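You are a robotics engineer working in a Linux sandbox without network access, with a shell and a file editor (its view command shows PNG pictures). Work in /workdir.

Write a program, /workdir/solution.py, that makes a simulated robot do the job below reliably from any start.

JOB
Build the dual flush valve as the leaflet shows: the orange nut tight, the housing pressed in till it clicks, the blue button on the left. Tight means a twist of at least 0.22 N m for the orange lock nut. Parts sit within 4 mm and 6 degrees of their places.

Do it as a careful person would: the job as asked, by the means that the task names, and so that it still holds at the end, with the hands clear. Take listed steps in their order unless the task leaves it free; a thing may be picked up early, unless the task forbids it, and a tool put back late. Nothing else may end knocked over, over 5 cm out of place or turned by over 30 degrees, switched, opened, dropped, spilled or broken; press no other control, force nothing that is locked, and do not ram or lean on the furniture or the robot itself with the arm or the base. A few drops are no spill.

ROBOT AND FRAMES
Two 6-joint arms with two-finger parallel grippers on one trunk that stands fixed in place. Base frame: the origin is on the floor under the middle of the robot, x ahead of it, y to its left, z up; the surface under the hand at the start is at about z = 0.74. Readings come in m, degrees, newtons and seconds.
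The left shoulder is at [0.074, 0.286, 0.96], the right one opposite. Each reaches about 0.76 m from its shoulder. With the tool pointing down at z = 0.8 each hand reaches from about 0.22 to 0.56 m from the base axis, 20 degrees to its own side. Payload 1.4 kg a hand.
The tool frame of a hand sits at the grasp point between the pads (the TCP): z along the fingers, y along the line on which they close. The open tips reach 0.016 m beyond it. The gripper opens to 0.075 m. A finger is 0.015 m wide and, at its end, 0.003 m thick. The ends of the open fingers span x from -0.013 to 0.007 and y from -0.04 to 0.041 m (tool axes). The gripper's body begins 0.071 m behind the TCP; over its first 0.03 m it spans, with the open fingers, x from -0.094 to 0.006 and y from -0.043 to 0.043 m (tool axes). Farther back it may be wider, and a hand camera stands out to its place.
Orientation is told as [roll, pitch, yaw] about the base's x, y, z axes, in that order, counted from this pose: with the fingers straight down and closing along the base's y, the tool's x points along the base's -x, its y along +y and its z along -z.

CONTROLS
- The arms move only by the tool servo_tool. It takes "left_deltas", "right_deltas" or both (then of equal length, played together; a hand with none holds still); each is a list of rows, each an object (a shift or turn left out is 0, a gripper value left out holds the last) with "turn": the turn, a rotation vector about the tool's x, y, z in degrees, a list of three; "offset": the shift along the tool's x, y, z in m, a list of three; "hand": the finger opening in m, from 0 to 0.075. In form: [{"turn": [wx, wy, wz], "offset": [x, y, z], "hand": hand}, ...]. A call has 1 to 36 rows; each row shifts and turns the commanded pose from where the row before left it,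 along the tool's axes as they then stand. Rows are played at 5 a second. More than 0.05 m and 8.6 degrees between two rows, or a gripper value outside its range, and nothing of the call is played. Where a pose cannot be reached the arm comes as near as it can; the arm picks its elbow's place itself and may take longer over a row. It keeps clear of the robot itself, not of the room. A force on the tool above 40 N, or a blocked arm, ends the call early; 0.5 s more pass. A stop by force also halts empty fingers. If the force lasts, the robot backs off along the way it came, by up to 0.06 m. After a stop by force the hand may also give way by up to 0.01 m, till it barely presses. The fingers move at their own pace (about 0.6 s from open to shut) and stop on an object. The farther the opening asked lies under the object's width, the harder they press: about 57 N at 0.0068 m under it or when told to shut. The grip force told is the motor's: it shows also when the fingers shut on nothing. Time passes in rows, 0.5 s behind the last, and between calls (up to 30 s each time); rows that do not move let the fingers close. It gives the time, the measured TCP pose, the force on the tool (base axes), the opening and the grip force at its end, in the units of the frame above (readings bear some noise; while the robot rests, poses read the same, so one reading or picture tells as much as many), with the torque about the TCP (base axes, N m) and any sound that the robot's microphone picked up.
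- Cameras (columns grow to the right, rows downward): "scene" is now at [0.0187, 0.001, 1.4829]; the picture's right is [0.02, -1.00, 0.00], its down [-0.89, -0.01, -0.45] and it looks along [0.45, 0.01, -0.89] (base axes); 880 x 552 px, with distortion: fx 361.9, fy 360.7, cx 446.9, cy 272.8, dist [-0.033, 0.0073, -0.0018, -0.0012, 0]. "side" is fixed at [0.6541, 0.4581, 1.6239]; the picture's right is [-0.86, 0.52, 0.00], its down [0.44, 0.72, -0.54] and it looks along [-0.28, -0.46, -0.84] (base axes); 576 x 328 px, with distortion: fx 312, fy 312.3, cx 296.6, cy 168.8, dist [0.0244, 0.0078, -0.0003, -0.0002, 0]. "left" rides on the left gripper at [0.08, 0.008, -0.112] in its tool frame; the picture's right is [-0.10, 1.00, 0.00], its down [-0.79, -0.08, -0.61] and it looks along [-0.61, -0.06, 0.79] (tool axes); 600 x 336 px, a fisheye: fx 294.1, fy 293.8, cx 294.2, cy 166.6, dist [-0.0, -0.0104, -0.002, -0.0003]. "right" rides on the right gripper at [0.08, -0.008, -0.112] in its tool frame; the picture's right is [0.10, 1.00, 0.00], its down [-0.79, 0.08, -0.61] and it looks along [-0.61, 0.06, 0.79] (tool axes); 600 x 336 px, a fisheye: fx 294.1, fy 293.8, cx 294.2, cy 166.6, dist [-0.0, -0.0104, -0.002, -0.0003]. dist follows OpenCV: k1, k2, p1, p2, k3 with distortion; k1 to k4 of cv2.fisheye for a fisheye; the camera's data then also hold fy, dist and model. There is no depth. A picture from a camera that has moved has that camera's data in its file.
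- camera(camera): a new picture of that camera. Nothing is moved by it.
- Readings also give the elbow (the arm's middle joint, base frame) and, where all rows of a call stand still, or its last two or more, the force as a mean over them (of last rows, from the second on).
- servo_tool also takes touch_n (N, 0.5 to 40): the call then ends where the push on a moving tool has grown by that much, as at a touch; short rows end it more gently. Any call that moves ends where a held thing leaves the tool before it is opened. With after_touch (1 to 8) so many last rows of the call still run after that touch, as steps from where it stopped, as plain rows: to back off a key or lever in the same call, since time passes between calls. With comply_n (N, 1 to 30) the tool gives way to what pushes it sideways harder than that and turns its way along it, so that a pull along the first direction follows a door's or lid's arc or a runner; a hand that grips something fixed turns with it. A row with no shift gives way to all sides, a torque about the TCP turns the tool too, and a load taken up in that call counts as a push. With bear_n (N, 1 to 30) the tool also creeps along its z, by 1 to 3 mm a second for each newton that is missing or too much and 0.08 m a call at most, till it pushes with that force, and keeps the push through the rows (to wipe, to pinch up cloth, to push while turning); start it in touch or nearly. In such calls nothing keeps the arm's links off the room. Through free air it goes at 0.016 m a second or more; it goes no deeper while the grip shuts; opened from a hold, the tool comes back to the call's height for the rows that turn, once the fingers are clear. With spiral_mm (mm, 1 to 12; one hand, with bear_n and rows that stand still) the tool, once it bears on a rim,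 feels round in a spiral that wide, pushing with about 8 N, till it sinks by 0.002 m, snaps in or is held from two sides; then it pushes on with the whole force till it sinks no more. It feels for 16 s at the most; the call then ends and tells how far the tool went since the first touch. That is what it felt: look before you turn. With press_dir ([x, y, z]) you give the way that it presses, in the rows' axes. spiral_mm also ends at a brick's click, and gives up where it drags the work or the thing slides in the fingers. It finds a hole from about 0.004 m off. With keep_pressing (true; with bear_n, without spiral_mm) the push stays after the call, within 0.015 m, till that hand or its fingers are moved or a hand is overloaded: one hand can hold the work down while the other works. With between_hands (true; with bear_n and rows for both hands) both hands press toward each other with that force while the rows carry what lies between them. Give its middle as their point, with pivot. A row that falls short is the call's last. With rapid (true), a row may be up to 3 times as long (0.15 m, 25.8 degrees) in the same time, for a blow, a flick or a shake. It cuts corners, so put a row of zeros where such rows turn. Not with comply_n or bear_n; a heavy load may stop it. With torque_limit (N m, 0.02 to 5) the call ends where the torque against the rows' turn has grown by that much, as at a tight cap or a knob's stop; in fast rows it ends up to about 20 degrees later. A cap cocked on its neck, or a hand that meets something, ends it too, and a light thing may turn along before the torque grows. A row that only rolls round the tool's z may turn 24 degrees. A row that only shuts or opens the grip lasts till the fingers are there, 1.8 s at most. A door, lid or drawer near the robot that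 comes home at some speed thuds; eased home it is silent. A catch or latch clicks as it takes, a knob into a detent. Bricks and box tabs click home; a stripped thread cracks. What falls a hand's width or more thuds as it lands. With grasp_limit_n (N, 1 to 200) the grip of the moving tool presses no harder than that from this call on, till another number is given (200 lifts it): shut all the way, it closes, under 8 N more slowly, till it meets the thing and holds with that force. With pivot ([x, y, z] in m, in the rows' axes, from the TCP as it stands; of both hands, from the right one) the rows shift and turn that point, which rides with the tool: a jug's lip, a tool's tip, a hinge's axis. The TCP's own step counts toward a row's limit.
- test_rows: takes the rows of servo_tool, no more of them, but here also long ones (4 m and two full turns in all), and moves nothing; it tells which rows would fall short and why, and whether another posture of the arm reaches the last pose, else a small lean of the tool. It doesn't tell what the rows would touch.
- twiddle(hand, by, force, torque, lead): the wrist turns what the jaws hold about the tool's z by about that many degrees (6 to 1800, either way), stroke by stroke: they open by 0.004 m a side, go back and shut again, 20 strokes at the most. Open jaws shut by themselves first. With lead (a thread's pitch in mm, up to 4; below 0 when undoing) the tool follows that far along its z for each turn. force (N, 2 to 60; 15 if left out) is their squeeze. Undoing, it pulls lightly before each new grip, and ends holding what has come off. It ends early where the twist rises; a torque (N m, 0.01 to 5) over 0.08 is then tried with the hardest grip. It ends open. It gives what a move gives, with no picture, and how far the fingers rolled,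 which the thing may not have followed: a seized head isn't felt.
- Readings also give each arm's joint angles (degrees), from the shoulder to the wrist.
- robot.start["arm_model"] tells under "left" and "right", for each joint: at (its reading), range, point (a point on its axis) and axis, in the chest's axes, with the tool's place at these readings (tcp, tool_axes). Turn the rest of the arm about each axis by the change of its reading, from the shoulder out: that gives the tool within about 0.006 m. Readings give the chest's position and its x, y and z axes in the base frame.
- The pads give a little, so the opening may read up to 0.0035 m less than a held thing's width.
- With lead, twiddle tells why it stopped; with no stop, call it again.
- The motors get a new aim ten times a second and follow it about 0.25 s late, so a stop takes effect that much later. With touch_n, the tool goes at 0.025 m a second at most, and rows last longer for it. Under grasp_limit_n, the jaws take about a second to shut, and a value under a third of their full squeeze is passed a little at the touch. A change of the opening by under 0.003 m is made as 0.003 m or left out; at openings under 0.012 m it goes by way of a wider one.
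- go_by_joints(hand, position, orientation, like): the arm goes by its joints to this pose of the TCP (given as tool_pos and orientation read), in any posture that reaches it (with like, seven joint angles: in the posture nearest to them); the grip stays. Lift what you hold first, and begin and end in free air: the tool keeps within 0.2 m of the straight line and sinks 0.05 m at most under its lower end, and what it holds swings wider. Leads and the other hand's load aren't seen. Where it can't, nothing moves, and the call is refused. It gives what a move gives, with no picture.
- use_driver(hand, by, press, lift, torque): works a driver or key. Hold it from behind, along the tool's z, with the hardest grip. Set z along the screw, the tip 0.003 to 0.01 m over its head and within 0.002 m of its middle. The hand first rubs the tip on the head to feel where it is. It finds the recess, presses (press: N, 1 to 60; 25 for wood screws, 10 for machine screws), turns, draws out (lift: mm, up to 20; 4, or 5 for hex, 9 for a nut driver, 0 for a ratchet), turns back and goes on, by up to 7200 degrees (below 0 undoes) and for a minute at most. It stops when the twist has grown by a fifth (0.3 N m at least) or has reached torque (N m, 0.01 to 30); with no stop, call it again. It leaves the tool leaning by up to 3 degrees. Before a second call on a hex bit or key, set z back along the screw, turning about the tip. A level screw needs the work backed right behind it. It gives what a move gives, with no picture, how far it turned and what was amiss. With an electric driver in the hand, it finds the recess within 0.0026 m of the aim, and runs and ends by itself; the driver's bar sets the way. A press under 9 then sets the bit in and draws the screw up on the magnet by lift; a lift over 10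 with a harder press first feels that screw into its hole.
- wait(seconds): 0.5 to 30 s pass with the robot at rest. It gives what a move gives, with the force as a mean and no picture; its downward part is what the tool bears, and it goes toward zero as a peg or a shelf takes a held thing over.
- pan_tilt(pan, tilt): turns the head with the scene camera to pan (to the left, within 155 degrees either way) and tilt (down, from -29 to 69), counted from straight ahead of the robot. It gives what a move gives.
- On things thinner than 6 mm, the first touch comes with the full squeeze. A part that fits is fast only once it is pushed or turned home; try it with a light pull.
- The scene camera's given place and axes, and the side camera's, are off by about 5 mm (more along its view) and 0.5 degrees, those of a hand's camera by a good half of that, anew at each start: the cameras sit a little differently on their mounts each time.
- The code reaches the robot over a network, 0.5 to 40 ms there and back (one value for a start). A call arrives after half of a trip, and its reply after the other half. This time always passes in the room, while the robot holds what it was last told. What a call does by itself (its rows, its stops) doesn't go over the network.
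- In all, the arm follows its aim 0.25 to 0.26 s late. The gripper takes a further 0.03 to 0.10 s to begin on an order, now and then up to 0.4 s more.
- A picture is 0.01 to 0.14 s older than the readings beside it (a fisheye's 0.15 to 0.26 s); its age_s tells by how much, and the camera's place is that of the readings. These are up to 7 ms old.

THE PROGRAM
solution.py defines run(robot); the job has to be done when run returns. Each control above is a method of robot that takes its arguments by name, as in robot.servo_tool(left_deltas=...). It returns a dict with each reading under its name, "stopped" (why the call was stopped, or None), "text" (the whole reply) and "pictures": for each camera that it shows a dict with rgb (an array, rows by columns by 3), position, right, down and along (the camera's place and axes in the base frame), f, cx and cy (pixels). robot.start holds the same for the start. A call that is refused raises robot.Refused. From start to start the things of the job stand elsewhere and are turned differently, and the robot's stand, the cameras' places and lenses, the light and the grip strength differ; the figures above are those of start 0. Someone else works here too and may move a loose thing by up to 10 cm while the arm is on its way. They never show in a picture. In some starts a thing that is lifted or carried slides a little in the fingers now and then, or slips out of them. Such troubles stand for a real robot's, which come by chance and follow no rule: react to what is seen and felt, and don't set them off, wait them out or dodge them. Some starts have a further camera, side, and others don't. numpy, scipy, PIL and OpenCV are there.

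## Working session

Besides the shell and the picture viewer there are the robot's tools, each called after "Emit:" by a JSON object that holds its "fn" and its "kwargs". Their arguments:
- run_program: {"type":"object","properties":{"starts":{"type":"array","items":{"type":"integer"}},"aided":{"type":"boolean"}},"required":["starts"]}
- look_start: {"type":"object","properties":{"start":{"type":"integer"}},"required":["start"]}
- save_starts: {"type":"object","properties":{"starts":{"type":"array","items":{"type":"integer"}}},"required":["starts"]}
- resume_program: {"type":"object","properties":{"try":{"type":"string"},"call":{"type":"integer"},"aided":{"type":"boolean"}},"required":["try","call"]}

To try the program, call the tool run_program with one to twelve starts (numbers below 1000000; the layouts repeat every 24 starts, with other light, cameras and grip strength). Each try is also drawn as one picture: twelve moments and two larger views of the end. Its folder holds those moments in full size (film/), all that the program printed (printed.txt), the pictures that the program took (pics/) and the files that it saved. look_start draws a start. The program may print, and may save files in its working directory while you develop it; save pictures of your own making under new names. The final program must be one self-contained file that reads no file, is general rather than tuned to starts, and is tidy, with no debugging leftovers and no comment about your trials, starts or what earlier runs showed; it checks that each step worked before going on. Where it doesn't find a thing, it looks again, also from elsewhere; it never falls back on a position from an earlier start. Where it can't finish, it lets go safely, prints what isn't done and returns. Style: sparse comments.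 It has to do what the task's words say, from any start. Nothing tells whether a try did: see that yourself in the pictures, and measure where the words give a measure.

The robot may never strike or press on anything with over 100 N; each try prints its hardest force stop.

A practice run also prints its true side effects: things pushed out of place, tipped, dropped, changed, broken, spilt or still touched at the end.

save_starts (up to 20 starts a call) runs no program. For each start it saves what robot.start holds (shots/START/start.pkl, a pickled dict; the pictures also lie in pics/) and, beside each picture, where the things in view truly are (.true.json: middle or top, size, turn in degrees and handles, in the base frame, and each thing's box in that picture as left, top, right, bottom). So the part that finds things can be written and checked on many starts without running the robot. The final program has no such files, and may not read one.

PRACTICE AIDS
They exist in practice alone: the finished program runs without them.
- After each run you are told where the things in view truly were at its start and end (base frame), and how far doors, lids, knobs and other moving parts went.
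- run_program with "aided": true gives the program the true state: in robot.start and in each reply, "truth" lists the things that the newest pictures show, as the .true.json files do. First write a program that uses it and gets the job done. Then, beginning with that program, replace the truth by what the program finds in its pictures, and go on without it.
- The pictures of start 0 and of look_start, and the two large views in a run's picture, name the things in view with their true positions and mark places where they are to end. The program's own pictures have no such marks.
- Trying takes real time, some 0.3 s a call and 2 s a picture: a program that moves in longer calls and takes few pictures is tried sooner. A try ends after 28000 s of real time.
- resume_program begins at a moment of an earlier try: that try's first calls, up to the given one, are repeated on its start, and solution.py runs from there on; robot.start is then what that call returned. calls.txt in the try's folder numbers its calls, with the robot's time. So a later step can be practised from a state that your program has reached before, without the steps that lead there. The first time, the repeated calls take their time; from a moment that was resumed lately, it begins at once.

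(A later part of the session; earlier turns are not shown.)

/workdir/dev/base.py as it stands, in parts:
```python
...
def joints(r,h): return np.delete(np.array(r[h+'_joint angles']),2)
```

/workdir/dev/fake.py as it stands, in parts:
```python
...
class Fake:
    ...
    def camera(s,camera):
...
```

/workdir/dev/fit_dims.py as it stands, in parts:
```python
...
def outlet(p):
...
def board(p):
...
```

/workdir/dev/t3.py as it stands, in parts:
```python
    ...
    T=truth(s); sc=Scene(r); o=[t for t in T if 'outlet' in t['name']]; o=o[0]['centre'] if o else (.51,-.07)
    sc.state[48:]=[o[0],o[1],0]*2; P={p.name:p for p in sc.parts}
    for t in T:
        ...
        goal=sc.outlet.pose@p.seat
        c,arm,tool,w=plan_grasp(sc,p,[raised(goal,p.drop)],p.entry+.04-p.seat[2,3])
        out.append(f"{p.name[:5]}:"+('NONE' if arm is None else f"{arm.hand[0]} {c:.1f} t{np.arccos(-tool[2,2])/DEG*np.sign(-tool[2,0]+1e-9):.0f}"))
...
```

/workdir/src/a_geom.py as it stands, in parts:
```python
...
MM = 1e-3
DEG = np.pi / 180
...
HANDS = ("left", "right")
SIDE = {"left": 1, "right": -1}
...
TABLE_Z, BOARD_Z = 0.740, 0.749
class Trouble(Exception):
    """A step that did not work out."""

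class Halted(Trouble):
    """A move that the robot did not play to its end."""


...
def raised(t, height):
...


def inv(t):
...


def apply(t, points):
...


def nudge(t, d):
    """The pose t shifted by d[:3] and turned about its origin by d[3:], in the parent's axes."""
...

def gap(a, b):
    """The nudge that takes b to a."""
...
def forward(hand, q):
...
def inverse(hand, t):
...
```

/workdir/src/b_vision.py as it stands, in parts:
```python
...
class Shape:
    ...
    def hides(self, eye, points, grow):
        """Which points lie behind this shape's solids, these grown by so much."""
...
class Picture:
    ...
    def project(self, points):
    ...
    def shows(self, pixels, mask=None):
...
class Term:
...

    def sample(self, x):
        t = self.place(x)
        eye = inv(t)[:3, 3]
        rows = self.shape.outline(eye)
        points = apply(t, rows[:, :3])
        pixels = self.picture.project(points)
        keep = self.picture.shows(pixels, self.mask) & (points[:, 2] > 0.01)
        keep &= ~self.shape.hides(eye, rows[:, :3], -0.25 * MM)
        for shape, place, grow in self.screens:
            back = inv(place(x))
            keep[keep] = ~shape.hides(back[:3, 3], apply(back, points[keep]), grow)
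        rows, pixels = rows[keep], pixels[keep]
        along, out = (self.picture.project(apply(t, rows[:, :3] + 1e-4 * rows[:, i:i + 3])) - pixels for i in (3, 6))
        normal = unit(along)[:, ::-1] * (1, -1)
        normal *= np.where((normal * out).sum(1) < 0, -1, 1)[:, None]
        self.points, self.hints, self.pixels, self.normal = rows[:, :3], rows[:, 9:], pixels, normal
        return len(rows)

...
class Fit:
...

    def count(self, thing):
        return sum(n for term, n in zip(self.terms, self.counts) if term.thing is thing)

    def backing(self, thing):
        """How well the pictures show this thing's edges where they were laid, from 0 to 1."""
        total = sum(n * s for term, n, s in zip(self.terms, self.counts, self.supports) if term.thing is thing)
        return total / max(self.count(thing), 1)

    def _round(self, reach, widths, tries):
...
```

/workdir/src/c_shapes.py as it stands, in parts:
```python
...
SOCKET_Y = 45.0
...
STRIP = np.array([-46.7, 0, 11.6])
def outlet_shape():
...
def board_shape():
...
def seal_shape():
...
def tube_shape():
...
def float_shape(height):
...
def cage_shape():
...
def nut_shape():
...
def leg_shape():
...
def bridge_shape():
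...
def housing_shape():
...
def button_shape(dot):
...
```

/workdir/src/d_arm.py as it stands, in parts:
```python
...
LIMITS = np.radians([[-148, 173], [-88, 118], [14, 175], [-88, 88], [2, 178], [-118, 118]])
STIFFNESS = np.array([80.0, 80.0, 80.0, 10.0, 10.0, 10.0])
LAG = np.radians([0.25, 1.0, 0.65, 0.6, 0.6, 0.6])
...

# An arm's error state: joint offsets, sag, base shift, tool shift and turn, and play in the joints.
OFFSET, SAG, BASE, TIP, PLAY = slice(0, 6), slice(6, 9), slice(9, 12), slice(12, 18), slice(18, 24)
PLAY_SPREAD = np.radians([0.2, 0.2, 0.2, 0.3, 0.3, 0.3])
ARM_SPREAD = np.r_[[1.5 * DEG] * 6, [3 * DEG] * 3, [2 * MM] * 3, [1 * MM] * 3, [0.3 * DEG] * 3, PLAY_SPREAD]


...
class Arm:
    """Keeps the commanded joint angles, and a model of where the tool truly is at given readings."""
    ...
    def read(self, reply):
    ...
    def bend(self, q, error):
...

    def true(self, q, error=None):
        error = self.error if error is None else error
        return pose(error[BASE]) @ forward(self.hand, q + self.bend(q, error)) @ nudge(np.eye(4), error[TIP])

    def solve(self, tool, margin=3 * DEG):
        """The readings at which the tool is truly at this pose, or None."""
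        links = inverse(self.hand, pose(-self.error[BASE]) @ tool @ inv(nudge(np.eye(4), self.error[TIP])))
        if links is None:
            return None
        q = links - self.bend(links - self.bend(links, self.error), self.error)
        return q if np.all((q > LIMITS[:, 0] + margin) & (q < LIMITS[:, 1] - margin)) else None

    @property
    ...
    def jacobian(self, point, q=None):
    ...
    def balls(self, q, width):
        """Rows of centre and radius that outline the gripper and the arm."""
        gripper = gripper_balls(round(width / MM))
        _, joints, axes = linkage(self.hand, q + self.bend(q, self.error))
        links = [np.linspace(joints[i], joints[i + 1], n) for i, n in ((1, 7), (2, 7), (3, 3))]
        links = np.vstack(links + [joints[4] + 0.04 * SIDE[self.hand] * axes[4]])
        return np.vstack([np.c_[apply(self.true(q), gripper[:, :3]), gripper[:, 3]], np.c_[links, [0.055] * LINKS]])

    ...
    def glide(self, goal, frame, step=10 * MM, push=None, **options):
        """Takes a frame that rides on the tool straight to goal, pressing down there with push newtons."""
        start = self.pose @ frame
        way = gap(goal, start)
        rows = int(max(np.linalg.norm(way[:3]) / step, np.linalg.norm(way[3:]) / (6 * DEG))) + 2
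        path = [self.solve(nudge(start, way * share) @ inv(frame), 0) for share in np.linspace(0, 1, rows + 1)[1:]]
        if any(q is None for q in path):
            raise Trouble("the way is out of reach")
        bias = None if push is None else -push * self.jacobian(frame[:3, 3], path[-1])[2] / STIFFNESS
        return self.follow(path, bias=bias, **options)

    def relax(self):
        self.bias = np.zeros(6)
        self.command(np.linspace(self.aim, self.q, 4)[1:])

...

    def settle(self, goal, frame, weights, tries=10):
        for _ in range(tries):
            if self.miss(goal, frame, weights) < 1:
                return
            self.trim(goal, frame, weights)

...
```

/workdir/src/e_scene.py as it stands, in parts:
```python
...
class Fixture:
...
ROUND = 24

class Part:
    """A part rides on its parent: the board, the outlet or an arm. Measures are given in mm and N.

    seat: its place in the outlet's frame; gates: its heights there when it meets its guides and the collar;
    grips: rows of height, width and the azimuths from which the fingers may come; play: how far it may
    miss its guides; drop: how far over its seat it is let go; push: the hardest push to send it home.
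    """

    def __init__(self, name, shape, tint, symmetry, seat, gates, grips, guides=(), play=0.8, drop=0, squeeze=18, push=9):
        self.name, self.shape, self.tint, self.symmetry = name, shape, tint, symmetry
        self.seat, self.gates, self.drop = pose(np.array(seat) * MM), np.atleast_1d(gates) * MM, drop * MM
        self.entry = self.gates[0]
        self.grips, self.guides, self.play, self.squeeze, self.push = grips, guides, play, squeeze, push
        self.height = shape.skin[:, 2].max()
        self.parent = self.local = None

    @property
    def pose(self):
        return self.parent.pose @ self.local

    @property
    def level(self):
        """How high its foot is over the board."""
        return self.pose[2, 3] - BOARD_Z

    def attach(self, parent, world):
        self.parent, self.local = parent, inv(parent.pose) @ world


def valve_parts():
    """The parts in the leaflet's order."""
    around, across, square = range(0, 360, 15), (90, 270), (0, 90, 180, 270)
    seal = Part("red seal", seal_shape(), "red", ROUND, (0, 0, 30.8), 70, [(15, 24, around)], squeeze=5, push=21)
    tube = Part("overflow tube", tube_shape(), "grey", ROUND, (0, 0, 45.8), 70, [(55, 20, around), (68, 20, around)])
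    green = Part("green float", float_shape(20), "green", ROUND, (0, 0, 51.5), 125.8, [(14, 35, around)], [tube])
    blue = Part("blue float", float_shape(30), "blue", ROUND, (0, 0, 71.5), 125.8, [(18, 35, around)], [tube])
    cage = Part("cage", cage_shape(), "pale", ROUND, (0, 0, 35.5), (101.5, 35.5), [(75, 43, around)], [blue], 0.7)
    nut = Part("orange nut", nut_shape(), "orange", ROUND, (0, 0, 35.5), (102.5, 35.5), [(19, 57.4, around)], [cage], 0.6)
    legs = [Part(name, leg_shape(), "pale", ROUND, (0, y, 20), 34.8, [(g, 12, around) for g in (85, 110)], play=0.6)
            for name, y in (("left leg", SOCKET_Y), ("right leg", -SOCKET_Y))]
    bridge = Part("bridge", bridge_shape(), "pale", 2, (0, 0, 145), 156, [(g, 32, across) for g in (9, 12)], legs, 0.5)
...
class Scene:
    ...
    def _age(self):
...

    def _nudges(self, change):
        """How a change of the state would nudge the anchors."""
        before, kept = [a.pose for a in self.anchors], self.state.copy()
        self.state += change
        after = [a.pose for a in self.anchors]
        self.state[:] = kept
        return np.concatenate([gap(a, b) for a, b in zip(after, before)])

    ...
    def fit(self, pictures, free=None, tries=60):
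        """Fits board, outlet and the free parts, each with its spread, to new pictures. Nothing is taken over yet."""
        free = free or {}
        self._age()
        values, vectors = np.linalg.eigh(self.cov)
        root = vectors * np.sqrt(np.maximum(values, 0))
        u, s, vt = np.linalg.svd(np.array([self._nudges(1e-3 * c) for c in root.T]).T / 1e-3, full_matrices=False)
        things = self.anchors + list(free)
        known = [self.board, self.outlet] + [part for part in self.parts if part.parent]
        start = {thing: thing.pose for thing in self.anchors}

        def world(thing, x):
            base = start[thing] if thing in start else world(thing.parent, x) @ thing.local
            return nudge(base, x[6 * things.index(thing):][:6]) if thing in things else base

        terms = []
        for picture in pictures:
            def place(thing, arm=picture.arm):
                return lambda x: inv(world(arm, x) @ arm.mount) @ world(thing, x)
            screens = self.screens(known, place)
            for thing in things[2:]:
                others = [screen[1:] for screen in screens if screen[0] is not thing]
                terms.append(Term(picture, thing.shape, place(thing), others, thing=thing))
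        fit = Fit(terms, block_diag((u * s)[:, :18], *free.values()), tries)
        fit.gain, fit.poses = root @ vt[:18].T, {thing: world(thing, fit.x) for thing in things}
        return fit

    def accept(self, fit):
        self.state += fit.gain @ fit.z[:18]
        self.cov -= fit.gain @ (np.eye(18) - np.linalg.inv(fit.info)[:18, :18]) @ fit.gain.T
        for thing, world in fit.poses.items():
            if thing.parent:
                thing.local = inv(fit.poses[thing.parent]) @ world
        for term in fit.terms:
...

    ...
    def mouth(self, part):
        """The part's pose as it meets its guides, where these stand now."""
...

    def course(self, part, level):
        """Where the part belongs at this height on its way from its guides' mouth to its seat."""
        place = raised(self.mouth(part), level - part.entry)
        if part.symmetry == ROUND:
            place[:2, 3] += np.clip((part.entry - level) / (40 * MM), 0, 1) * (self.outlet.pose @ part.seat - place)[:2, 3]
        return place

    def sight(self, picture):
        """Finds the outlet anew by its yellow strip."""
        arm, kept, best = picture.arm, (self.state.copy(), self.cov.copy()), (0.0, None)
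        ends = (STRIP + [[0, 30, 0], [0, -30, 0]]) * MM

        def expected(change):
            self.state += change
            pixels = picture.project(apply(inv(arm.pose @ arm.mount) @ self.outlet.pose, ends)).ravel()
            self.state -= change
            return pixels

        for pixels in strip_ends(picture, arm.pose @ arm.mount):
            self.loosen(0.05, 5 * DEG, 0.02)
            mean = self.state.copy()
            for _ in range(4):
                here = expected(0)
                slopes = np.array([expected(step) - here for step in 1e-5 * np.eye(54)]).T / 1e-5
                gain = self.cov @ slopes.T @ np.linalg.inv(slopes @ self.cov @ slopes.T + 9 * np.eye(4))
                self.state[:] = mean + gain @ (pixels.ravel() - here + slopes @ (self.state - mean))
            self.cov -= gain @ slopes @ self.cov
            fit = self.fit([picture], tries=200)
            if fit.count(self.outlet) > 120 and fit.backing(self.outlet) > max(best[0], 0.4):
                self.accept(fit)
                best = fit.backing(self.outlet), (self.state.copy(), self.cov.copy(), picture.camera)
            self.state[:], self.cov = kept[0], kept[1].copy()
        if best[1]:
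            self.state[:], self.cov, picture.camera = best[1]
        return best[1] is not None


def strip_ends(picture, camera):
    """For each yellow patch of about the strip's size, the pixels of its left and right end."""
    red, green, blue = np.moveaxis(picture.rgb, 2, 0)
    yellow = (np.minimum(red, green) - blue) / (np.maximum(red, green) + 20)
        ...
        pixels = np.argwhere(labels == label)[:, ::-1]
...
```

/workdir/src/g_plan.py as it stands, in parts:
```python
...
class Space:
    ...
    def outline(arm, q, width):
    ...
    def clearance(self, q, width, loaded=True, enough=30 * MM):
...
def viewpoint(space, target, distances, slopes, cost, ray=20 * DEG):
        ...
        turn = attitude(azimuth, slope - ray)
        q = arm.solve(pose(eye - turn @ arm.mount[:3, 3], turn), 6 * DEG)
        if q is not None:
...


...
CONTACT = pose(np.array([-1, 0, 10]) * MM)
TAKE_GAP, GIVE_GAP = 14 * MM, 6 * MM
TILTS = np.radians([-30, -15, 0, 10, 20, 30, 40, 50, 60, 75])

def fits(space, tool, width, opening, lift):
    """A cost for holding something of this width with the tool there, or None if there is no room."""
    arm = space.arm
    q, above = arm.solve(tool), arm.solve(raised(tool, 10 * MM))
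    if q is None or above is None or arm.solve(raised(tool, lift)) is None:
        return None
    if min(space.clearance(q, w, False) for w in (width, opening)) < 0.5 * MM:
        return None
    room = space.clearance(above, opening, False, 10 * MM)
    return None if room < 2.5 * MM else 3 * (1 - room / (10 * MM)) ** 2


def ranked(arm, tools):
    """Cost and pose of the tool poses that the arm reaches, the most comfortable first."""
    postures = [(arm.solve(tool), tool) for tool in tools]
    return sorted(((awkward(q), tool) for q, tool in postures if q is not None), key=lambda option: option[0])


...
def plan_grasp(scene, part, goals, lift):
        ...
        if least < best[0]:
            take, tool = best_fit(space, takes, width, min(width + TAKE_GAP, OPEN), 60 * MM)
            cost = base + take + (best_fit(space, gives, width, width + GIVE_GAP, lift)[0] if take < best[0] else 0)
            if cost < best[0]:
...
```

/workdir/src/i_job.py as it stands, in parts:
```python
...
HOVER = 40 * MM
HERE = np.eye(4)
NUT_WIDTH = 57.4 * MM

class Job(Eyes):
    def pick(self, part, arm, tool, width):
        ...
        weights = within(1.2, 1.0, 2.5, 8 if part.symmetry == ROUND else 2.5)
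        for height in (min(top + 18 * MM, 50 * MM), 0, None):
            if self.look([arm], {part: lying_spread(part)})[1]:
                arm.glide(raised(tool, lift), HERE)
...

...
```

```bash
cd /workdir && python - <<'EOF'
import re
def sub(f,a,b,n=1):
    s=open(f).read(); assert a in s,(f,a); open(f,'w').write(s.replace(a,b) if n==0 else s.replace(a,b,n))
f='src/d_arm.py'
sub(f,'''# An arm's error state: joint offsets, sag, base shift, tool shift and turn, and play in the joints.
OFFSET, SAG, BASE, TIP, PLAY = slice(0, 6), slice(6, 9), slice(9, 12), slice(12, 18), slice(18, 24)
PLAY_SPREAD = np.radians([0.2, 0.2, 0.2, 0.3, 0.3, 0.3])
ARM_SPREAD = np.r_[[1.5 * DEG] * 6, [3 * DEG] * 3, [2 * MM] * 3, [1 * MM] * 3, [0.3 * DEG] * 3, PLAY_SPREAD]
''','''# An arm's error state: joint offsets, sag, nudges of its base and of its tool, and play in the joints.
ERRORS = 27
OFFSET, SAG, BASE, TIP, PLAY = slice(0, 6), slice(6, 9), slice(9, 15), slice(15, 21), slice(21, ERRORS)
PLAY_SPREAD = np.radians([0.15, 0.15, 0.15, 0.25, 0.25, 0.25])
ARM_SPREAD = np.r_[np.radians([0.7, 0.7, 0.8, 2.5, 2.2, 2.2, 1.5, 1.5, 1.5]),
                   np.repeat([2 * MM, 0.5 * DEG, 1 * MM, 0.3 * DEG], 3), PLAY_SPREAD]
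TRIMMED_AT = np.radians([0, 15, 90, 75, 90, 0])
''')
sub(f,'''STIFFNESS = ''','''SPARE = np.radians([3, 3, 11, 3, 3, 3])
STIFFNESS = ''')
sub(f,'''    def true(self, q, error=None):
        error = self.error if error is None else error
        return pose(error[BASE]) @ forward(self.hand, q + self.bend(q, error)) @ nudge(np.eye(4), error[TIP])

    def solve(self, tool, margin=3 * DEG):
        """The readings at which the tool is truly at this pose, or None."""
        links = inverse(self.hand, pose(-self.error[BASE]) @ tool @ inv(nudge(np.eye(4), self.error[TIP])))
        if links is None:
            return None
        q = links - self.bend(links - self.bend(links, self.error), self.error)
        return q if np.all((q > LIMITS[:, 0] + margin) & (q < LIMITS[:, 1] - margin)) else None
''','''    def prior(self):
        """The errors' covariance. In one posture the offsets hardly move the tool from where it is read."""
        root = np.diag(ARM_SPREAD)
        bends = np.array([self.bend(TRIMMED_AT, error) for error in root[:BASE.start]])
        root[BASE][:3, :BASE.start] = -self.jacobian(np.zeros(3), TRIMMED_AT)[:3] @ bends.T
        return root @ root.T

    def base(self):
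        shoulder = pose((0.06, 0.3 * SIDE[self.hand], 0.96))
        return nudge(shoulder, self.error[BASE]) @ inv(shoulder)

    def true(self, q):
        return self.base() @ forward(self.hand, q + self.bend(q, self.error)) @ nudge(HERE, self.error[TIP])

    def solve(self, tool, spare=1.0):
        """The readings at which the tool is truly at this pose with some travel to spare, or None."""
        links = inverse(self.hand, inv(self.base()) @ tool @ inv(nudge(HERE, self.error[TIP])))
        if links is None:
            return None
        q = links - self.bend(links - self.bend(links, self.error), self.error)
        return q if np.all((q > LIMITS[:, 0] + spare * SPARE) & (q < LIMITS[:, 1] - spare * SPARE)) else None

    def headroom(self, tool, height):
        """How much of this height the tool can rise from that pose."""
        return next((h for h in np.arange(height, 0, -5 * MM) if self.solve(raised(tool, h)) is not None), 0)
''')
sub(f,'''    def relax(self):''','''    def rise(self, height):
        height = self.headroom(self.pose, height)
        if height:
            self.glide(raised(self.pose, height), HERE)

    def relax(self):''')
sub(f,'''        links = np.vstack(links + [joints[4] + 0.04 * SIDE[self.hand] * axes[4]])
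''','''        links = apply(self.base(), np.vstack(links + [joints[4] + 0.04 * SIDE[self.hand] * axes[4]]))
''')
sub(f,'tries=10):','tries=6):')
sub('src/a_geom.py','''DOWN = ''','''HERE = np.eye(4)
DOWN = ''')
sub('src/a_geom.py','''class Halted(Trouble):
    """A move that the robot did not play to its end."""
''','''class Misfit(Trouble):
    """A part that has to be gripped anew."""
''')
sub(f,'Halted(','Trouble(',0)
sub('src/i_job.py','HERE = np.eye(4)\n','')

f='src/e_scene.py'
s=open(f).read()
a=s.index('class Part:'); b=s.index('    def _nudges')
s=s[:a]+'''class Part:
    """A part rides on its parent: the board, the outlet, another part or an arm. Measures are given in mm and N.

    seat: its place in the outlet's frame; gates: its heights there when it meets a guide; grips: rows of height,
    width and the azimuths from which the fingers may come; play: how far it may miss its guides; sway: how far it
    may shift and lean once seated; drop: how far over its seat it is let go; snug: whether it is a push fit.
    """

    def __init__(self, name, shape, tint, symmetry, seat, gates, grips, guides=(),
                 play=0.8, sway=(0.4, 0.7), drop=0, squeeze=18, snug=False):
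        self.name, self.shape, self.tint, self.symmetry = name, shape, tint, symmetry
        self.seat, self.gates, self.drop = pose(np.array(seat) * MM), np.atleast_1d(gates) * MM, drop * MM
        self.entry, self.bottom, self.height = self.gates[0], self.seat[2, 3], shape.skin[:, 2].max()
        self.grips, self.guides, self.play, self.sway, self.squeeze, self.snug = grips, guides, play, sway, squeeze, snug
        self.parent = self.local = None
        self.pressed = False

    @property
    def pose(self):
        return self.parent.pose @ self.local

    @property
    def level(self):
        """How high its foot is over the board."""
        return self.pose[2, 3] - BOARD_Z

    def attach(self, parent, world):
        self.parent, self.local = parent, inv(parent.pose) @ world


def valve_parts():
    """The parts in the leaflet's order."""
    around, across, square = range(0, 360, 15), (90, 270), (0, 90, 180, 270)
    seal = Part("red seal", seal_shape(), "red", ROUND, (0, 0, 30.8), 70, [(15, 24, around)], squeeze=5, snug=True)
    tube = Part("overflow tube", tube_shape(), "grey", ROUND, (0, 0, 45.8), 70, [(g, 20, around) for g in (55, 68)],
                squeeze=30, snug=True)
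    green = Part("green float", float_shape(20), "green", ROUND, (0, 0, 51.5), 125.8, [(14, 35, around)], [tube])
    blue = Part("blue float", float_shape(30), "blue", ROUND, (0, 0, 71.5), 125.8, [(18, 35, around)], [tube])
    cage = Part("cage", cage_shape(), "pale", ROUND, (0, 0, 35.5), 101.5, [(75, 43, around)], [blue], 0.7)
    nut = Part("orange nut", nut_shape(), "orange", ROUND, (0, 0, 35.5), 102.5, [(19, 57.4, around)], [cage], 0.6)
    legs = [Part(name, leg_shape(), "pale", ROUND, (0, y, 19), 34.8, [(g, 12, around) for g in (85, 110)], (), 0.8, (0.1, 1))
            for name, y in (("left leg", SOCKET_Y), ("right leg", -SOCKET_Y))]
    bridge = Part("bridge", bridge_shape(), "pale", 2, (0, 0, 141), 155, [(g, 32, across) for g in (9, 12)], legs,
                  0.55, (1.5, 0.7), squeeze=25)
    housing = Part("button housing", housing_shape(), "pale", 2, (0, 0, 144), 152, [(20, 34, across), (20, 60, (0, 180))],
                   [bridge], 0.55, (1.5, 0.7), squeeze=45, snug=True)
    buttons = [Part(tint + " button", button_shape(dot), tint, 4, (0, y, 130), (156, 142), [(47, 22.4, square)], [housing],
                    0.6, drop=8) for tint, dot, y in (("blue", 6.5, 13.8), ("green", 3.5, -13.8))]
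    return [seal, tube, green, blue, cage, nut, *legs, bridge, housing, *buttons]


SOUND = 0.42


class Scene:
    """One Kalman filter over both arms' errors and the places of board and outlet."""

    def __init__(self, robot):
        self.robot = robot
        self.state = np.r_[np.zeros(2 * ERRORS), 0.46, 0.03, 0, 0.46, 0.03, 0]
        self.arms = [Arm(robot, hand, self.state[ERRORS * i:][:ERRORS]) for i, hand in enumerate(HANDS)]
        self.arms[0].other, self.arms[1].other = self.arms[::-1]
        self.cov = block_diag(*(arm.prior() for arm in self.arms), np.zeros((6, 6)))
        self.board, self.outlet = Fixture(board_shape(), self.state[-6:-3]), Fixture(outlet_shape(), self.state[-3:])
        self.anchors = self.arms + [self.board, self.outlet]
        self.parts = valve_parts()
        self.loosen((60, 2), (1, 0.3))

    def loosen(self, together, apart, play=0):
        """Allows for board and outlet having moved by these mm and degrees, and for more play in the joints."""
        for sizes, who in ((together, [[1, 1], [1, 1]]), (apart, [[0, 0], [0, 1]])):
            self.cov[-6:, -6:] += np.kron(who, np.diag([sizes[0] * MM, sizes[0] * MM, sizes[1] * DEG]) ** 2)
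        for i in range(2):
            self.cov[ERRORS * i:, ERRORS * i:][PLAY, PLAY] += np.diag(play * PLAY_SPREAD) ** 2

    def shoot(self, arm):
        picture = Picture(self.robot.camera(camera=arm.hand)["pictures"][arm.hand])
        picture.arm, picture.width, picture.mount = arm, arm.width, arm.mount
        q = inverse(arm.hand, picture.told @ inv(arm.told_mount))
        arm.q = arm.q if q is None else q
        picture.camera = inv(self.board.pose) @ arm.pose @ arm.mount
        return picture

    def age(self):
        """Forgets the play of the joints as far as they have moved."""
        keep, fresh = np.ones(len(self.state)), np.zeros(len(self.state))
        for i, arm in enumerate(self.arms):
            share = np.exp(-np.abs(arm.q - arm.q_seen) / (12 * DEG) - 0.02)
            keep[ERRORS * i:][PLAY], fresh[ERRORS * i:][PLAY] = share, (1 - share ** 2) * PLAY_SPREAD ** 2
            arm.q_seen = arm.q
        self.state *= keep
        self.cov = self.cov * np.outer(keep, keep) + np.diag(fresh)
        self.loosen((0.05, 0.02), (0.05, 0.03))

'''+s[b:]
s=s.replace("        self._age()\n","")
s=s.replace("thing.local = inv(fit.poses[thing.parent]) @ world","thing.local = inv(fit.poses.get(thing.parent, thing.parent.pose)) @ world")
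a=s.index('    def course(self'); b=s.index('def strip_ends')
s=s[:a]+'''    def course(self, part, level):
        """Where the part belongs at this height on its way from its guides' mouth to its seat."""
        place = raised(self.mouth(part), level - part.entry)
        share = 0 if part.drop else np.clip((part.entry - level) / min(40 * MM, part.entry - part.bottom), 0, 1)
        return nudge(place, share * gap(self.outlet.pose @ part.seat, place) * (1, 1, 0, 0, 0, 1))

    def agreement(self, fit, picture):
        """How well the picture shows board and outlet where the fit has laid them; 1 if it shows little of them."""
        things = (self.board, self.outlet)
        return fit.backing(*things, picture=picture) if fit.count(*things, picture=picture) > 60 else 1.0

    def mend(self, picture, agreement):
        """Searches more widely in a picture that does not agree with the scene."""
        kept = self.cov.copy()
        self.loosen((3, 1), (2, 2), 3)
        fit = self.fit([picture], tries=400)
        if max(agreement + 0.07, 0.33) < self.agreement(fit, picture) < 1:
            self.accept(fit)
            return True
        self.cov = kept.copy()
        self.loosen((10, 1), (50, 12))
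        if agreement < 0.3 and self.sight(picture):
            return True
        self.cov = kept
        return False

    def sight(self, picture):
        """Finds the outlet by its yellow strip."""
        arm, kept, best = picture.arm, (self.state.copy(), self.cov.copy()), (0.0, None)
        ends = (STRIP + [[0, 30, 0], [0, -30, 0]]) * MM

        def expected(change):
            self.state += change
            pixels = picture.project(apply(inv(arm.pose @ arm.mount) @ self.outlet.pose, ends)).ravel()
            self.state -= change
            return pixels

        for pixels in strip_ends(picture, arm.pose @ arm.mount):
            for _ in range(4):
                here = expected(0)
                slopes = np.array([expected(step) - here for step in 1e-5 * np.eye(len(self.state))]).T / 1e-5
                gain = self.cov @ slopes.T @ np.linalg.inv(slopes @ self.cov @ slopes.T + 9 * np.eye(4))
                self.state[:] = kept[0] + gain @ (pixels.ravel() - here + slopes @ (self.state - kept[0]))
            self.cov -= gain @ slopes @ self.cov
            fit = self.fit([picture], tries=200)
            if fit.count(self.outlet) > 120 and fit.backing(self.outlet) > max(best[0], 0.4):
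                self.accept(fit)
                best = fit.backing(self.outlet), (self.state.copy(), self.cov.copy(), picture.camera)
            self.state[:], self.cov = kept[0], kept[1].copy()
        if best[1]:
            self.state[:], self.cov, picture.camera = best[1]
        return best[1] is not None


'''+s[b:]
open(f,'w').write(s)

f='src/b_vision.py'
sub(f,'''    def sample(self, x):
        t = self.place(x)
        eye = inv(t)[:3, 3]
        rows = self.shape.outline(eye)
        points = apply(t, rows[:, :3])
        pixels = self.picture.project(points)
        keep = self.picture.shows(pixels, self.mask) & (points[:, 2] > 0.01)
        keep &= ~self.shape.hides(eye, rows[:, :3], -0.25 * MM)
        for shape, place, grow in self.screens:
            back = inv(place(x))
            keep[keep] = ~shape.hides(back[:3, 3], apply(back, points[keep]), grow)
        rows, pixels = rows[keep], pixels[keep]
''','''    def in_view(self, points, x):
        """The pixels of these points of the shape, and which of them nothing else hides."""
        points = apply(self.place(x), points)
        pixels = self.picture.project(points)
        keep = self.picture.shows(pixels, self.mask) & (points[:, 2] > 0.01)
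        for shape, place, grow in self.screens:
            back = inv(place(x))
            keep[keep] = ~shape.hides(back[:3, 3], apply(back, points[keep]), grow)
        return pixels, keep

    def sample(self, x):
        t = self.place(x)
        eye = inv(t)[:3, 3]
        rows = self.shape.outline(eye)
        rows = rows[~self.shape.hides(eye, rows[:, :3], -0.25 * MM)]
        pixels, keep = self.in_view(rows[:, :3], x)
        rows, pixels = rows[keep], pixels[keep]
''')
sub(f,'''    def count(self, thing):
        return sum(n for term, n in zip(self.terms, self.counts) if term.thing is thing)

    def backing(self, thing):
        """How well the pictures show this thing's edges where they were laid, from 0 to 1."""
        total = sum(n * s for term, n, s in zip(self.terms, self.counts, self.supports) if term.thing is thing)
        return total / max(self.count(thing), 1)
''','''    def count(self, *things, picture=None, weights=1):
        chosen = [term.thing in things and picture in (None, term.picture) for term in self.terms]
        return (np.array(self.counts) * weights)[chosen].sum()

    def backing(self, *things, picture=None):
        """How well the pictures show these things' edges where they were laid, from 0 to 1."""
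        return self.count(*things, picture=picture, weights=self.supports) / max(self.count(*things, picture=picture), 1)
''')
f='src/g_plan.py'
sub(f,"q = arm.solve(pose(eye - turn @ arm.mount[:3, 3], turn), 6 * DEG)","q = arm.solve(pose(eye - turn @ arm.mount[:3, 3], turn), 2)")
sub(f,'''def fits(space, tool, width, opening, lift):
    """A cost for holding something of this width with the tool there, or None if there is no room."""
    arm = space.arm
    q, above = arm.solve(tool), arm.solve(raised(tool, 10 * MM))
    if q is None or above is None or arm.solve(raised(tool, lift)) is None:
        return None
    if min(space.clearance(q, w, False) for w in (width, opening)) < 0.5 * MM:
        return None
    room = space.clearance(above, opening, False, 10 * MM)
    return None if room < 2.5 * MM else 3 * (1 - room / (10 * MM)) ** 2
''','''def fits(space, tool, width, opening, lift, spare=1.6):
    """A cost for holding something of this width with the tool there, or None if there is no room."""
    arm = space.arm
    q, above, over = (arm.solve(raised(tool, height), spare) for height in (0, 10 * MM, lift))
    if q is None or above is None or over is None:
        return None
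    near = min(space.clearance(q, w, False, 3 * MM) for w in (width, opening))
    if near < (spare - 1.2) * 2 * MM:
        return None
    room = space.clearance(above, opening, False, 10 * MM)
    return None if room < 1.5 * spare * MM else 3 * (1 - room / (10 * MM)) ** 2 + (1 - near / (3 * MM)) ** 2
''')
sub(f,"postures = [(arm.solve(tool), tool) for tool in tools]","postures = [(arm.solve(tool, 0.5), tool) for tool in tools]")
sub(f,"TAKE_GAP, GIVE_GAP = 14 * MM, 6 * MM","TAKE_GAP, GIVE_GAP = 14 * MM, 7 * MM")
sub(f,"60 * MM)\n            cost","50 * MM)\n            cost")
EOF
sed -i 's/sc.state\[48:\]/sc.state[-6:]/; s/p.entry+.04-p.seat\[2,3\]/p.entry+.03-p.seat[2,3]-p.drop/' dev/t3.py; export OMP_NUM_THREADS=1; (python dev/t3.py 0 1 2 3 4 5 6 7 8 9 10 11 > view/p1.txt 2>&1 &); python dev/t3.py 12 13 14 15 16 17 18 19 20 21 22 23 > view/p2.txt 2>&1; sleep 5; cat view/p1.txt view/p2.txt | sed 's/ | /|/g' | cut -c1-250
```

```text
0 [0.41, -0.02] red s:l 0.0 t10|overf:l 0.0 t10|green:l 0.0 t30|blue :l 0.0 t10|cage:l 0.0 t20|orang:l 0.0 t20|left :r 0.0 t10|right:r 0.0 t10|bridg:r 0.2 t10|butto:r 0.1 t10|blue :r 0.2 t20|green:r 0.2 t20 1
1 [0.41, 0.03] red s:r 0.0 t10|overf:l 0.0 t10|green:l 0.0 t20|blue :r 0.0 t10|cage:l 0.0 t10|orang:l 0.0 t20|left :r 0.0 t20|right:r 0.0 t10|bridg:l 0.1 t10|butto:r 0.1 t20|blue :r 0.2 t30|green:r 0.2 t20 1
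2 [0.51, -0.02] red s:r 0.1 t20|overf:l 0.0 t30|green:l 0.0 t30|blue :l 0.0 t30|cage:l 0.0 t30|orang:l 0.1 t30|left :r 0.0 t30|right:r 0.0 t20|bridg:l 0.7 t50|butto:r 0.1 t30|blue :r 0.3 t40|green:l 0.5 t50 1
3 [0.41, -0.02] red s:l 0.0 t10|overf:r 0.0 t10|green:r 0.1 t40|blue :l 0.0 t10|cage:l 0.0 t20|orang:l 0.0 t20|left :r 0.0 t10|right:r 0.0 t10|bridg:r 0.1 t10|butto:r 0.1 t10|blue :r 0.1 t20|green:r 0.2 t20 1
4 [0.51, -0.07] red s:r 0.0 t10|overf:r 0.0 t30|green:l 0.1 t40|blue :r 0.0 t20|cage:l 0.1 t40|orang:l 0.1 t30|left :r 0.0 t20|right:r 0.0 t20|bridg:r 0.4 t30|butto:r 0.1 t20|blue :r 0.2 t30|green:r 0.4 t40 1
5 [0.46, 0.13] red s:l 0.1 t20|overf:l 0.0 t10|green:l 0.0 t10|blue :l 0.0 t10|cage:l 0.0 t20|orang:l 0.0 t20|left :l 0.1 t40|right:r 0.0 t30|bridg:NONE|butto:l 0.3 t10|blue :l 0.0 t20|green:l 0.4 t30 1
6 [0.46, -0.07] red s:l 0.1 t20|overf:l 0.0 t30|green:r 0.0 t20|blue :r 0.0 t10|cage:r 0.0 t20|orang:l 0.1 t30|left :r 0.0 t20|right:r 0.0 t10|bridg:r 0.6 t20|butto:r 0.2 t20|blue :l 0.7 t60|green:r 0.3 t30 1
7 [0.51, 0.13] red s:l 0.0 t10|overf:l 0.0 t10|green:l 0.0 t20|blue :l 0.0 t10|cage:l 0.0 t20|orang:l 0.0 t20|left :r 0.2 t50|right:r 0.1 t40|bridg:NONE|butto:l 0.2 t20|blue :NONE|green:l 0.5 t40 1
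8 [0.41, 0.08] red s:l 0.0 t10|overf:l 0.0 t10|green:l 0.0 t20|blue :r 0.0 t20|cage:l 0.2 t10|orang:l 0.0 t20|left :r 0.0 t30|right:r 0.0 t20|bridg:l 0.2 t20|butto:l 0.2 t10|blue :l 0.1 t20|green:r 0.2 t30 1
9 [0.41, -0.07] red s:r 0.0 t10|overf:r 0.0 t10|green:r 0.0 t20|blue :l 0.0 t20|cage:l 0.0 t20|orang:l 0.0 t20|left :r 0.0 t10|right:r 0.0 t10|bridg:r 0.4 t10|butto:r 0.1 t10|blue :r 0.4 t20|green:r 0.3 t20 1
10 [0.46, 0.08] red s:l 0.0 t10|overf:l 0.0 t10|green:l 0.0 t20|blue :l 0.0 t10|cage:l 0.0 t10|orang:l 0.0 t20|left :r 0.1 t40|right:r 0.0 t20|bridg:r 0.4 t40|butto:l 0.1 t10|blue :l 0.1 t30|green:l 0.3 t30 1
11 [0.41, 0.08] red s:l 0.0 t10|overf:l 0.0 t20|green:r 0.0 t20|blue :l 0.0 t10|cage:l 0.0 t10|orang:l 0.0 t20|left :r 0.0 t30|right:r 0.0 t20|bridg:r 0.7 t30|butto:l 0.1 t10|blue :r 0.4 t40|green:r 0.2 t30 1
12 [0.46, 0.03] red s:l 0.0 t10|overf:l 0.0 t10|green:l 0.0 t20|blue :l 0.0 t10|cage:l 0.0 t30|orang:l 0.0 t20|left :r 0.0 t30|right:r 0.0 t20|bridg:r 0.5 t30|butto:r 0.2 t30|blue :l 0.1 t30|green:r 0.4 t40 1
13 [0.41, 0.03] red s:r 0.0 t10|overf:l 0.1 t0|green:l 0.0 t20|blue :l 0.0 t10|cage:r 0.0 t20|orang:l 0.0 t20|left :r 0.0 t20|right:r 0.0 t10|bridg:l 0.2 t30|butto:l 0.2 t20|blue :r 0.4 t40|green:r 0.2 t20 1
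14 [0.41, 0.03] red s:l 0.1 t20|overf:l 0.0 t10|green:l 0.0 t20|blue :l 0.0 t10|cage:l 0.0 t10|orang:l 0.0 t20|left :r 0.0 t20|right:r 0.0 t10|bridg:r 0.2 t20|butto:r 0.2 t20|blue :r 0.2 t30|green:r 0.1 t20 1
15 [0.46, 0.08] red s:l 0.0 t10|overf:l 0.0 t10|green:l 0.0 t20|blue :l 0.0 t10|cage:l 0.0 t30|orang:l 0.0 t20|left :r 0.1 t40|right:r 0.0 t20|bridg:l 0.2 t20|butto:l 0.1 t20|blue :l 0.2 t30|green:l 0.3 t30 1
16 [0.46, -0.02] red s:r 0.0 t10|overf:l 0.0 t20|green:r 0.0 t20|blue :l 0.0 t20|cage:l 0.0 t30|orang:l 0.0 t20|left :r 0.0 t20|right:r 0.0 t10|bridg:r 0.2 t20|butto:r 0.2 t20|blue :r 0.2 t30|green:r 0.2 t30 1
17 [0.51, -0.07] red s:r 0.0 t10|overf:l 0.0 t30|green:r 0.0 t20|blue :r 0.2 t50|cage:r 0.0 t20|orang:l 0.1 t30|left :r 0.0 t20|right:r 0.0 t20|bridg:l 0.5 t50|butto:l 0.4 t50|blue :r 0.4 t60|green:r 0.4 t40 1
18 [0.46, 0.13] red s:l 0.0 t10|overf:l 0.0 t10|green:l 0.0 t20|blue :l 0.0 t10|cage:l 0.0 t10|orang:l 0.0 t20|left :l 0.1 t40|right:r 0.0 t30|bridg:r 0.4 t50|butto:l 0.1 t10|blue :l 0.5 t40|green:l 0.2 t20 1
19 [0.51, 0.03] red s:l 0.1 t20|overf:l 0.0 t20|green:l 0.0 t20|blue :l 0.0 t30|cage:l 0.0 t30|orang:l 0.1 t30|left :r 0.1 t40|right:r 0.0 t20|bridg:l 0.4 t40|butto:l 0.3 t30|blue :r 0.4 t50|green:l 0.5 t50 1
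20 (0.51, -0.07) red s:l 0.4 t30|overf:r 0.0 t20|green:r 0.0 t20|blue :r 0.0 t20|cage:r 0.1 t40|orang:l 0.1 t30|left :r 0.0 t20|right:r 0.0 t20|bridg:l 0.5 t50|butto:r 0.0 t20|blue :r 0.1 t30|green:r 0.4 t40 1
21 [0.41, 0.03] red s:r 0.0 t10|overf:r 0.0 t10|green:l 0.0 t20|blue :r 0.0 t10|cage:l 0.0 t10|orang:l 0.0 t20|left :r 0.0 t20|right:r 0.0 t10|bridg:r 0.1 t20|butto:r 0.2 t20|blue :r 0.2 t30|green:r 0.2 t20 1
22 [0.41, -0.07] red s:l 0.1 t20|overf:r 0.0 t10|green:l 0.0 t20|blue :l 0.0 t20|cage:l 0.0 t20|orang:l 0.0 t20|left :r 0.0 t10|right:r 0.0 t10|bridg:r 0.2 t10|butto:r 0.1 t10|blue :r 0.1 t20|green:r 0.2 t20 1
23 [0.41, 0.03] red s:l 0.0 t10|overf:r 0.0 t10|green:r 0.0 t20|blue :r 0.0 t10|cage:l 0.0 t10|orang:l 0.0 t20|left :r 0.0 t20|right:r 0.0 t10|bridg:r 0.1 t20|butto:r 0.2 t20|blue :r 0.3 t30|green:r 0.2 t20 1
```

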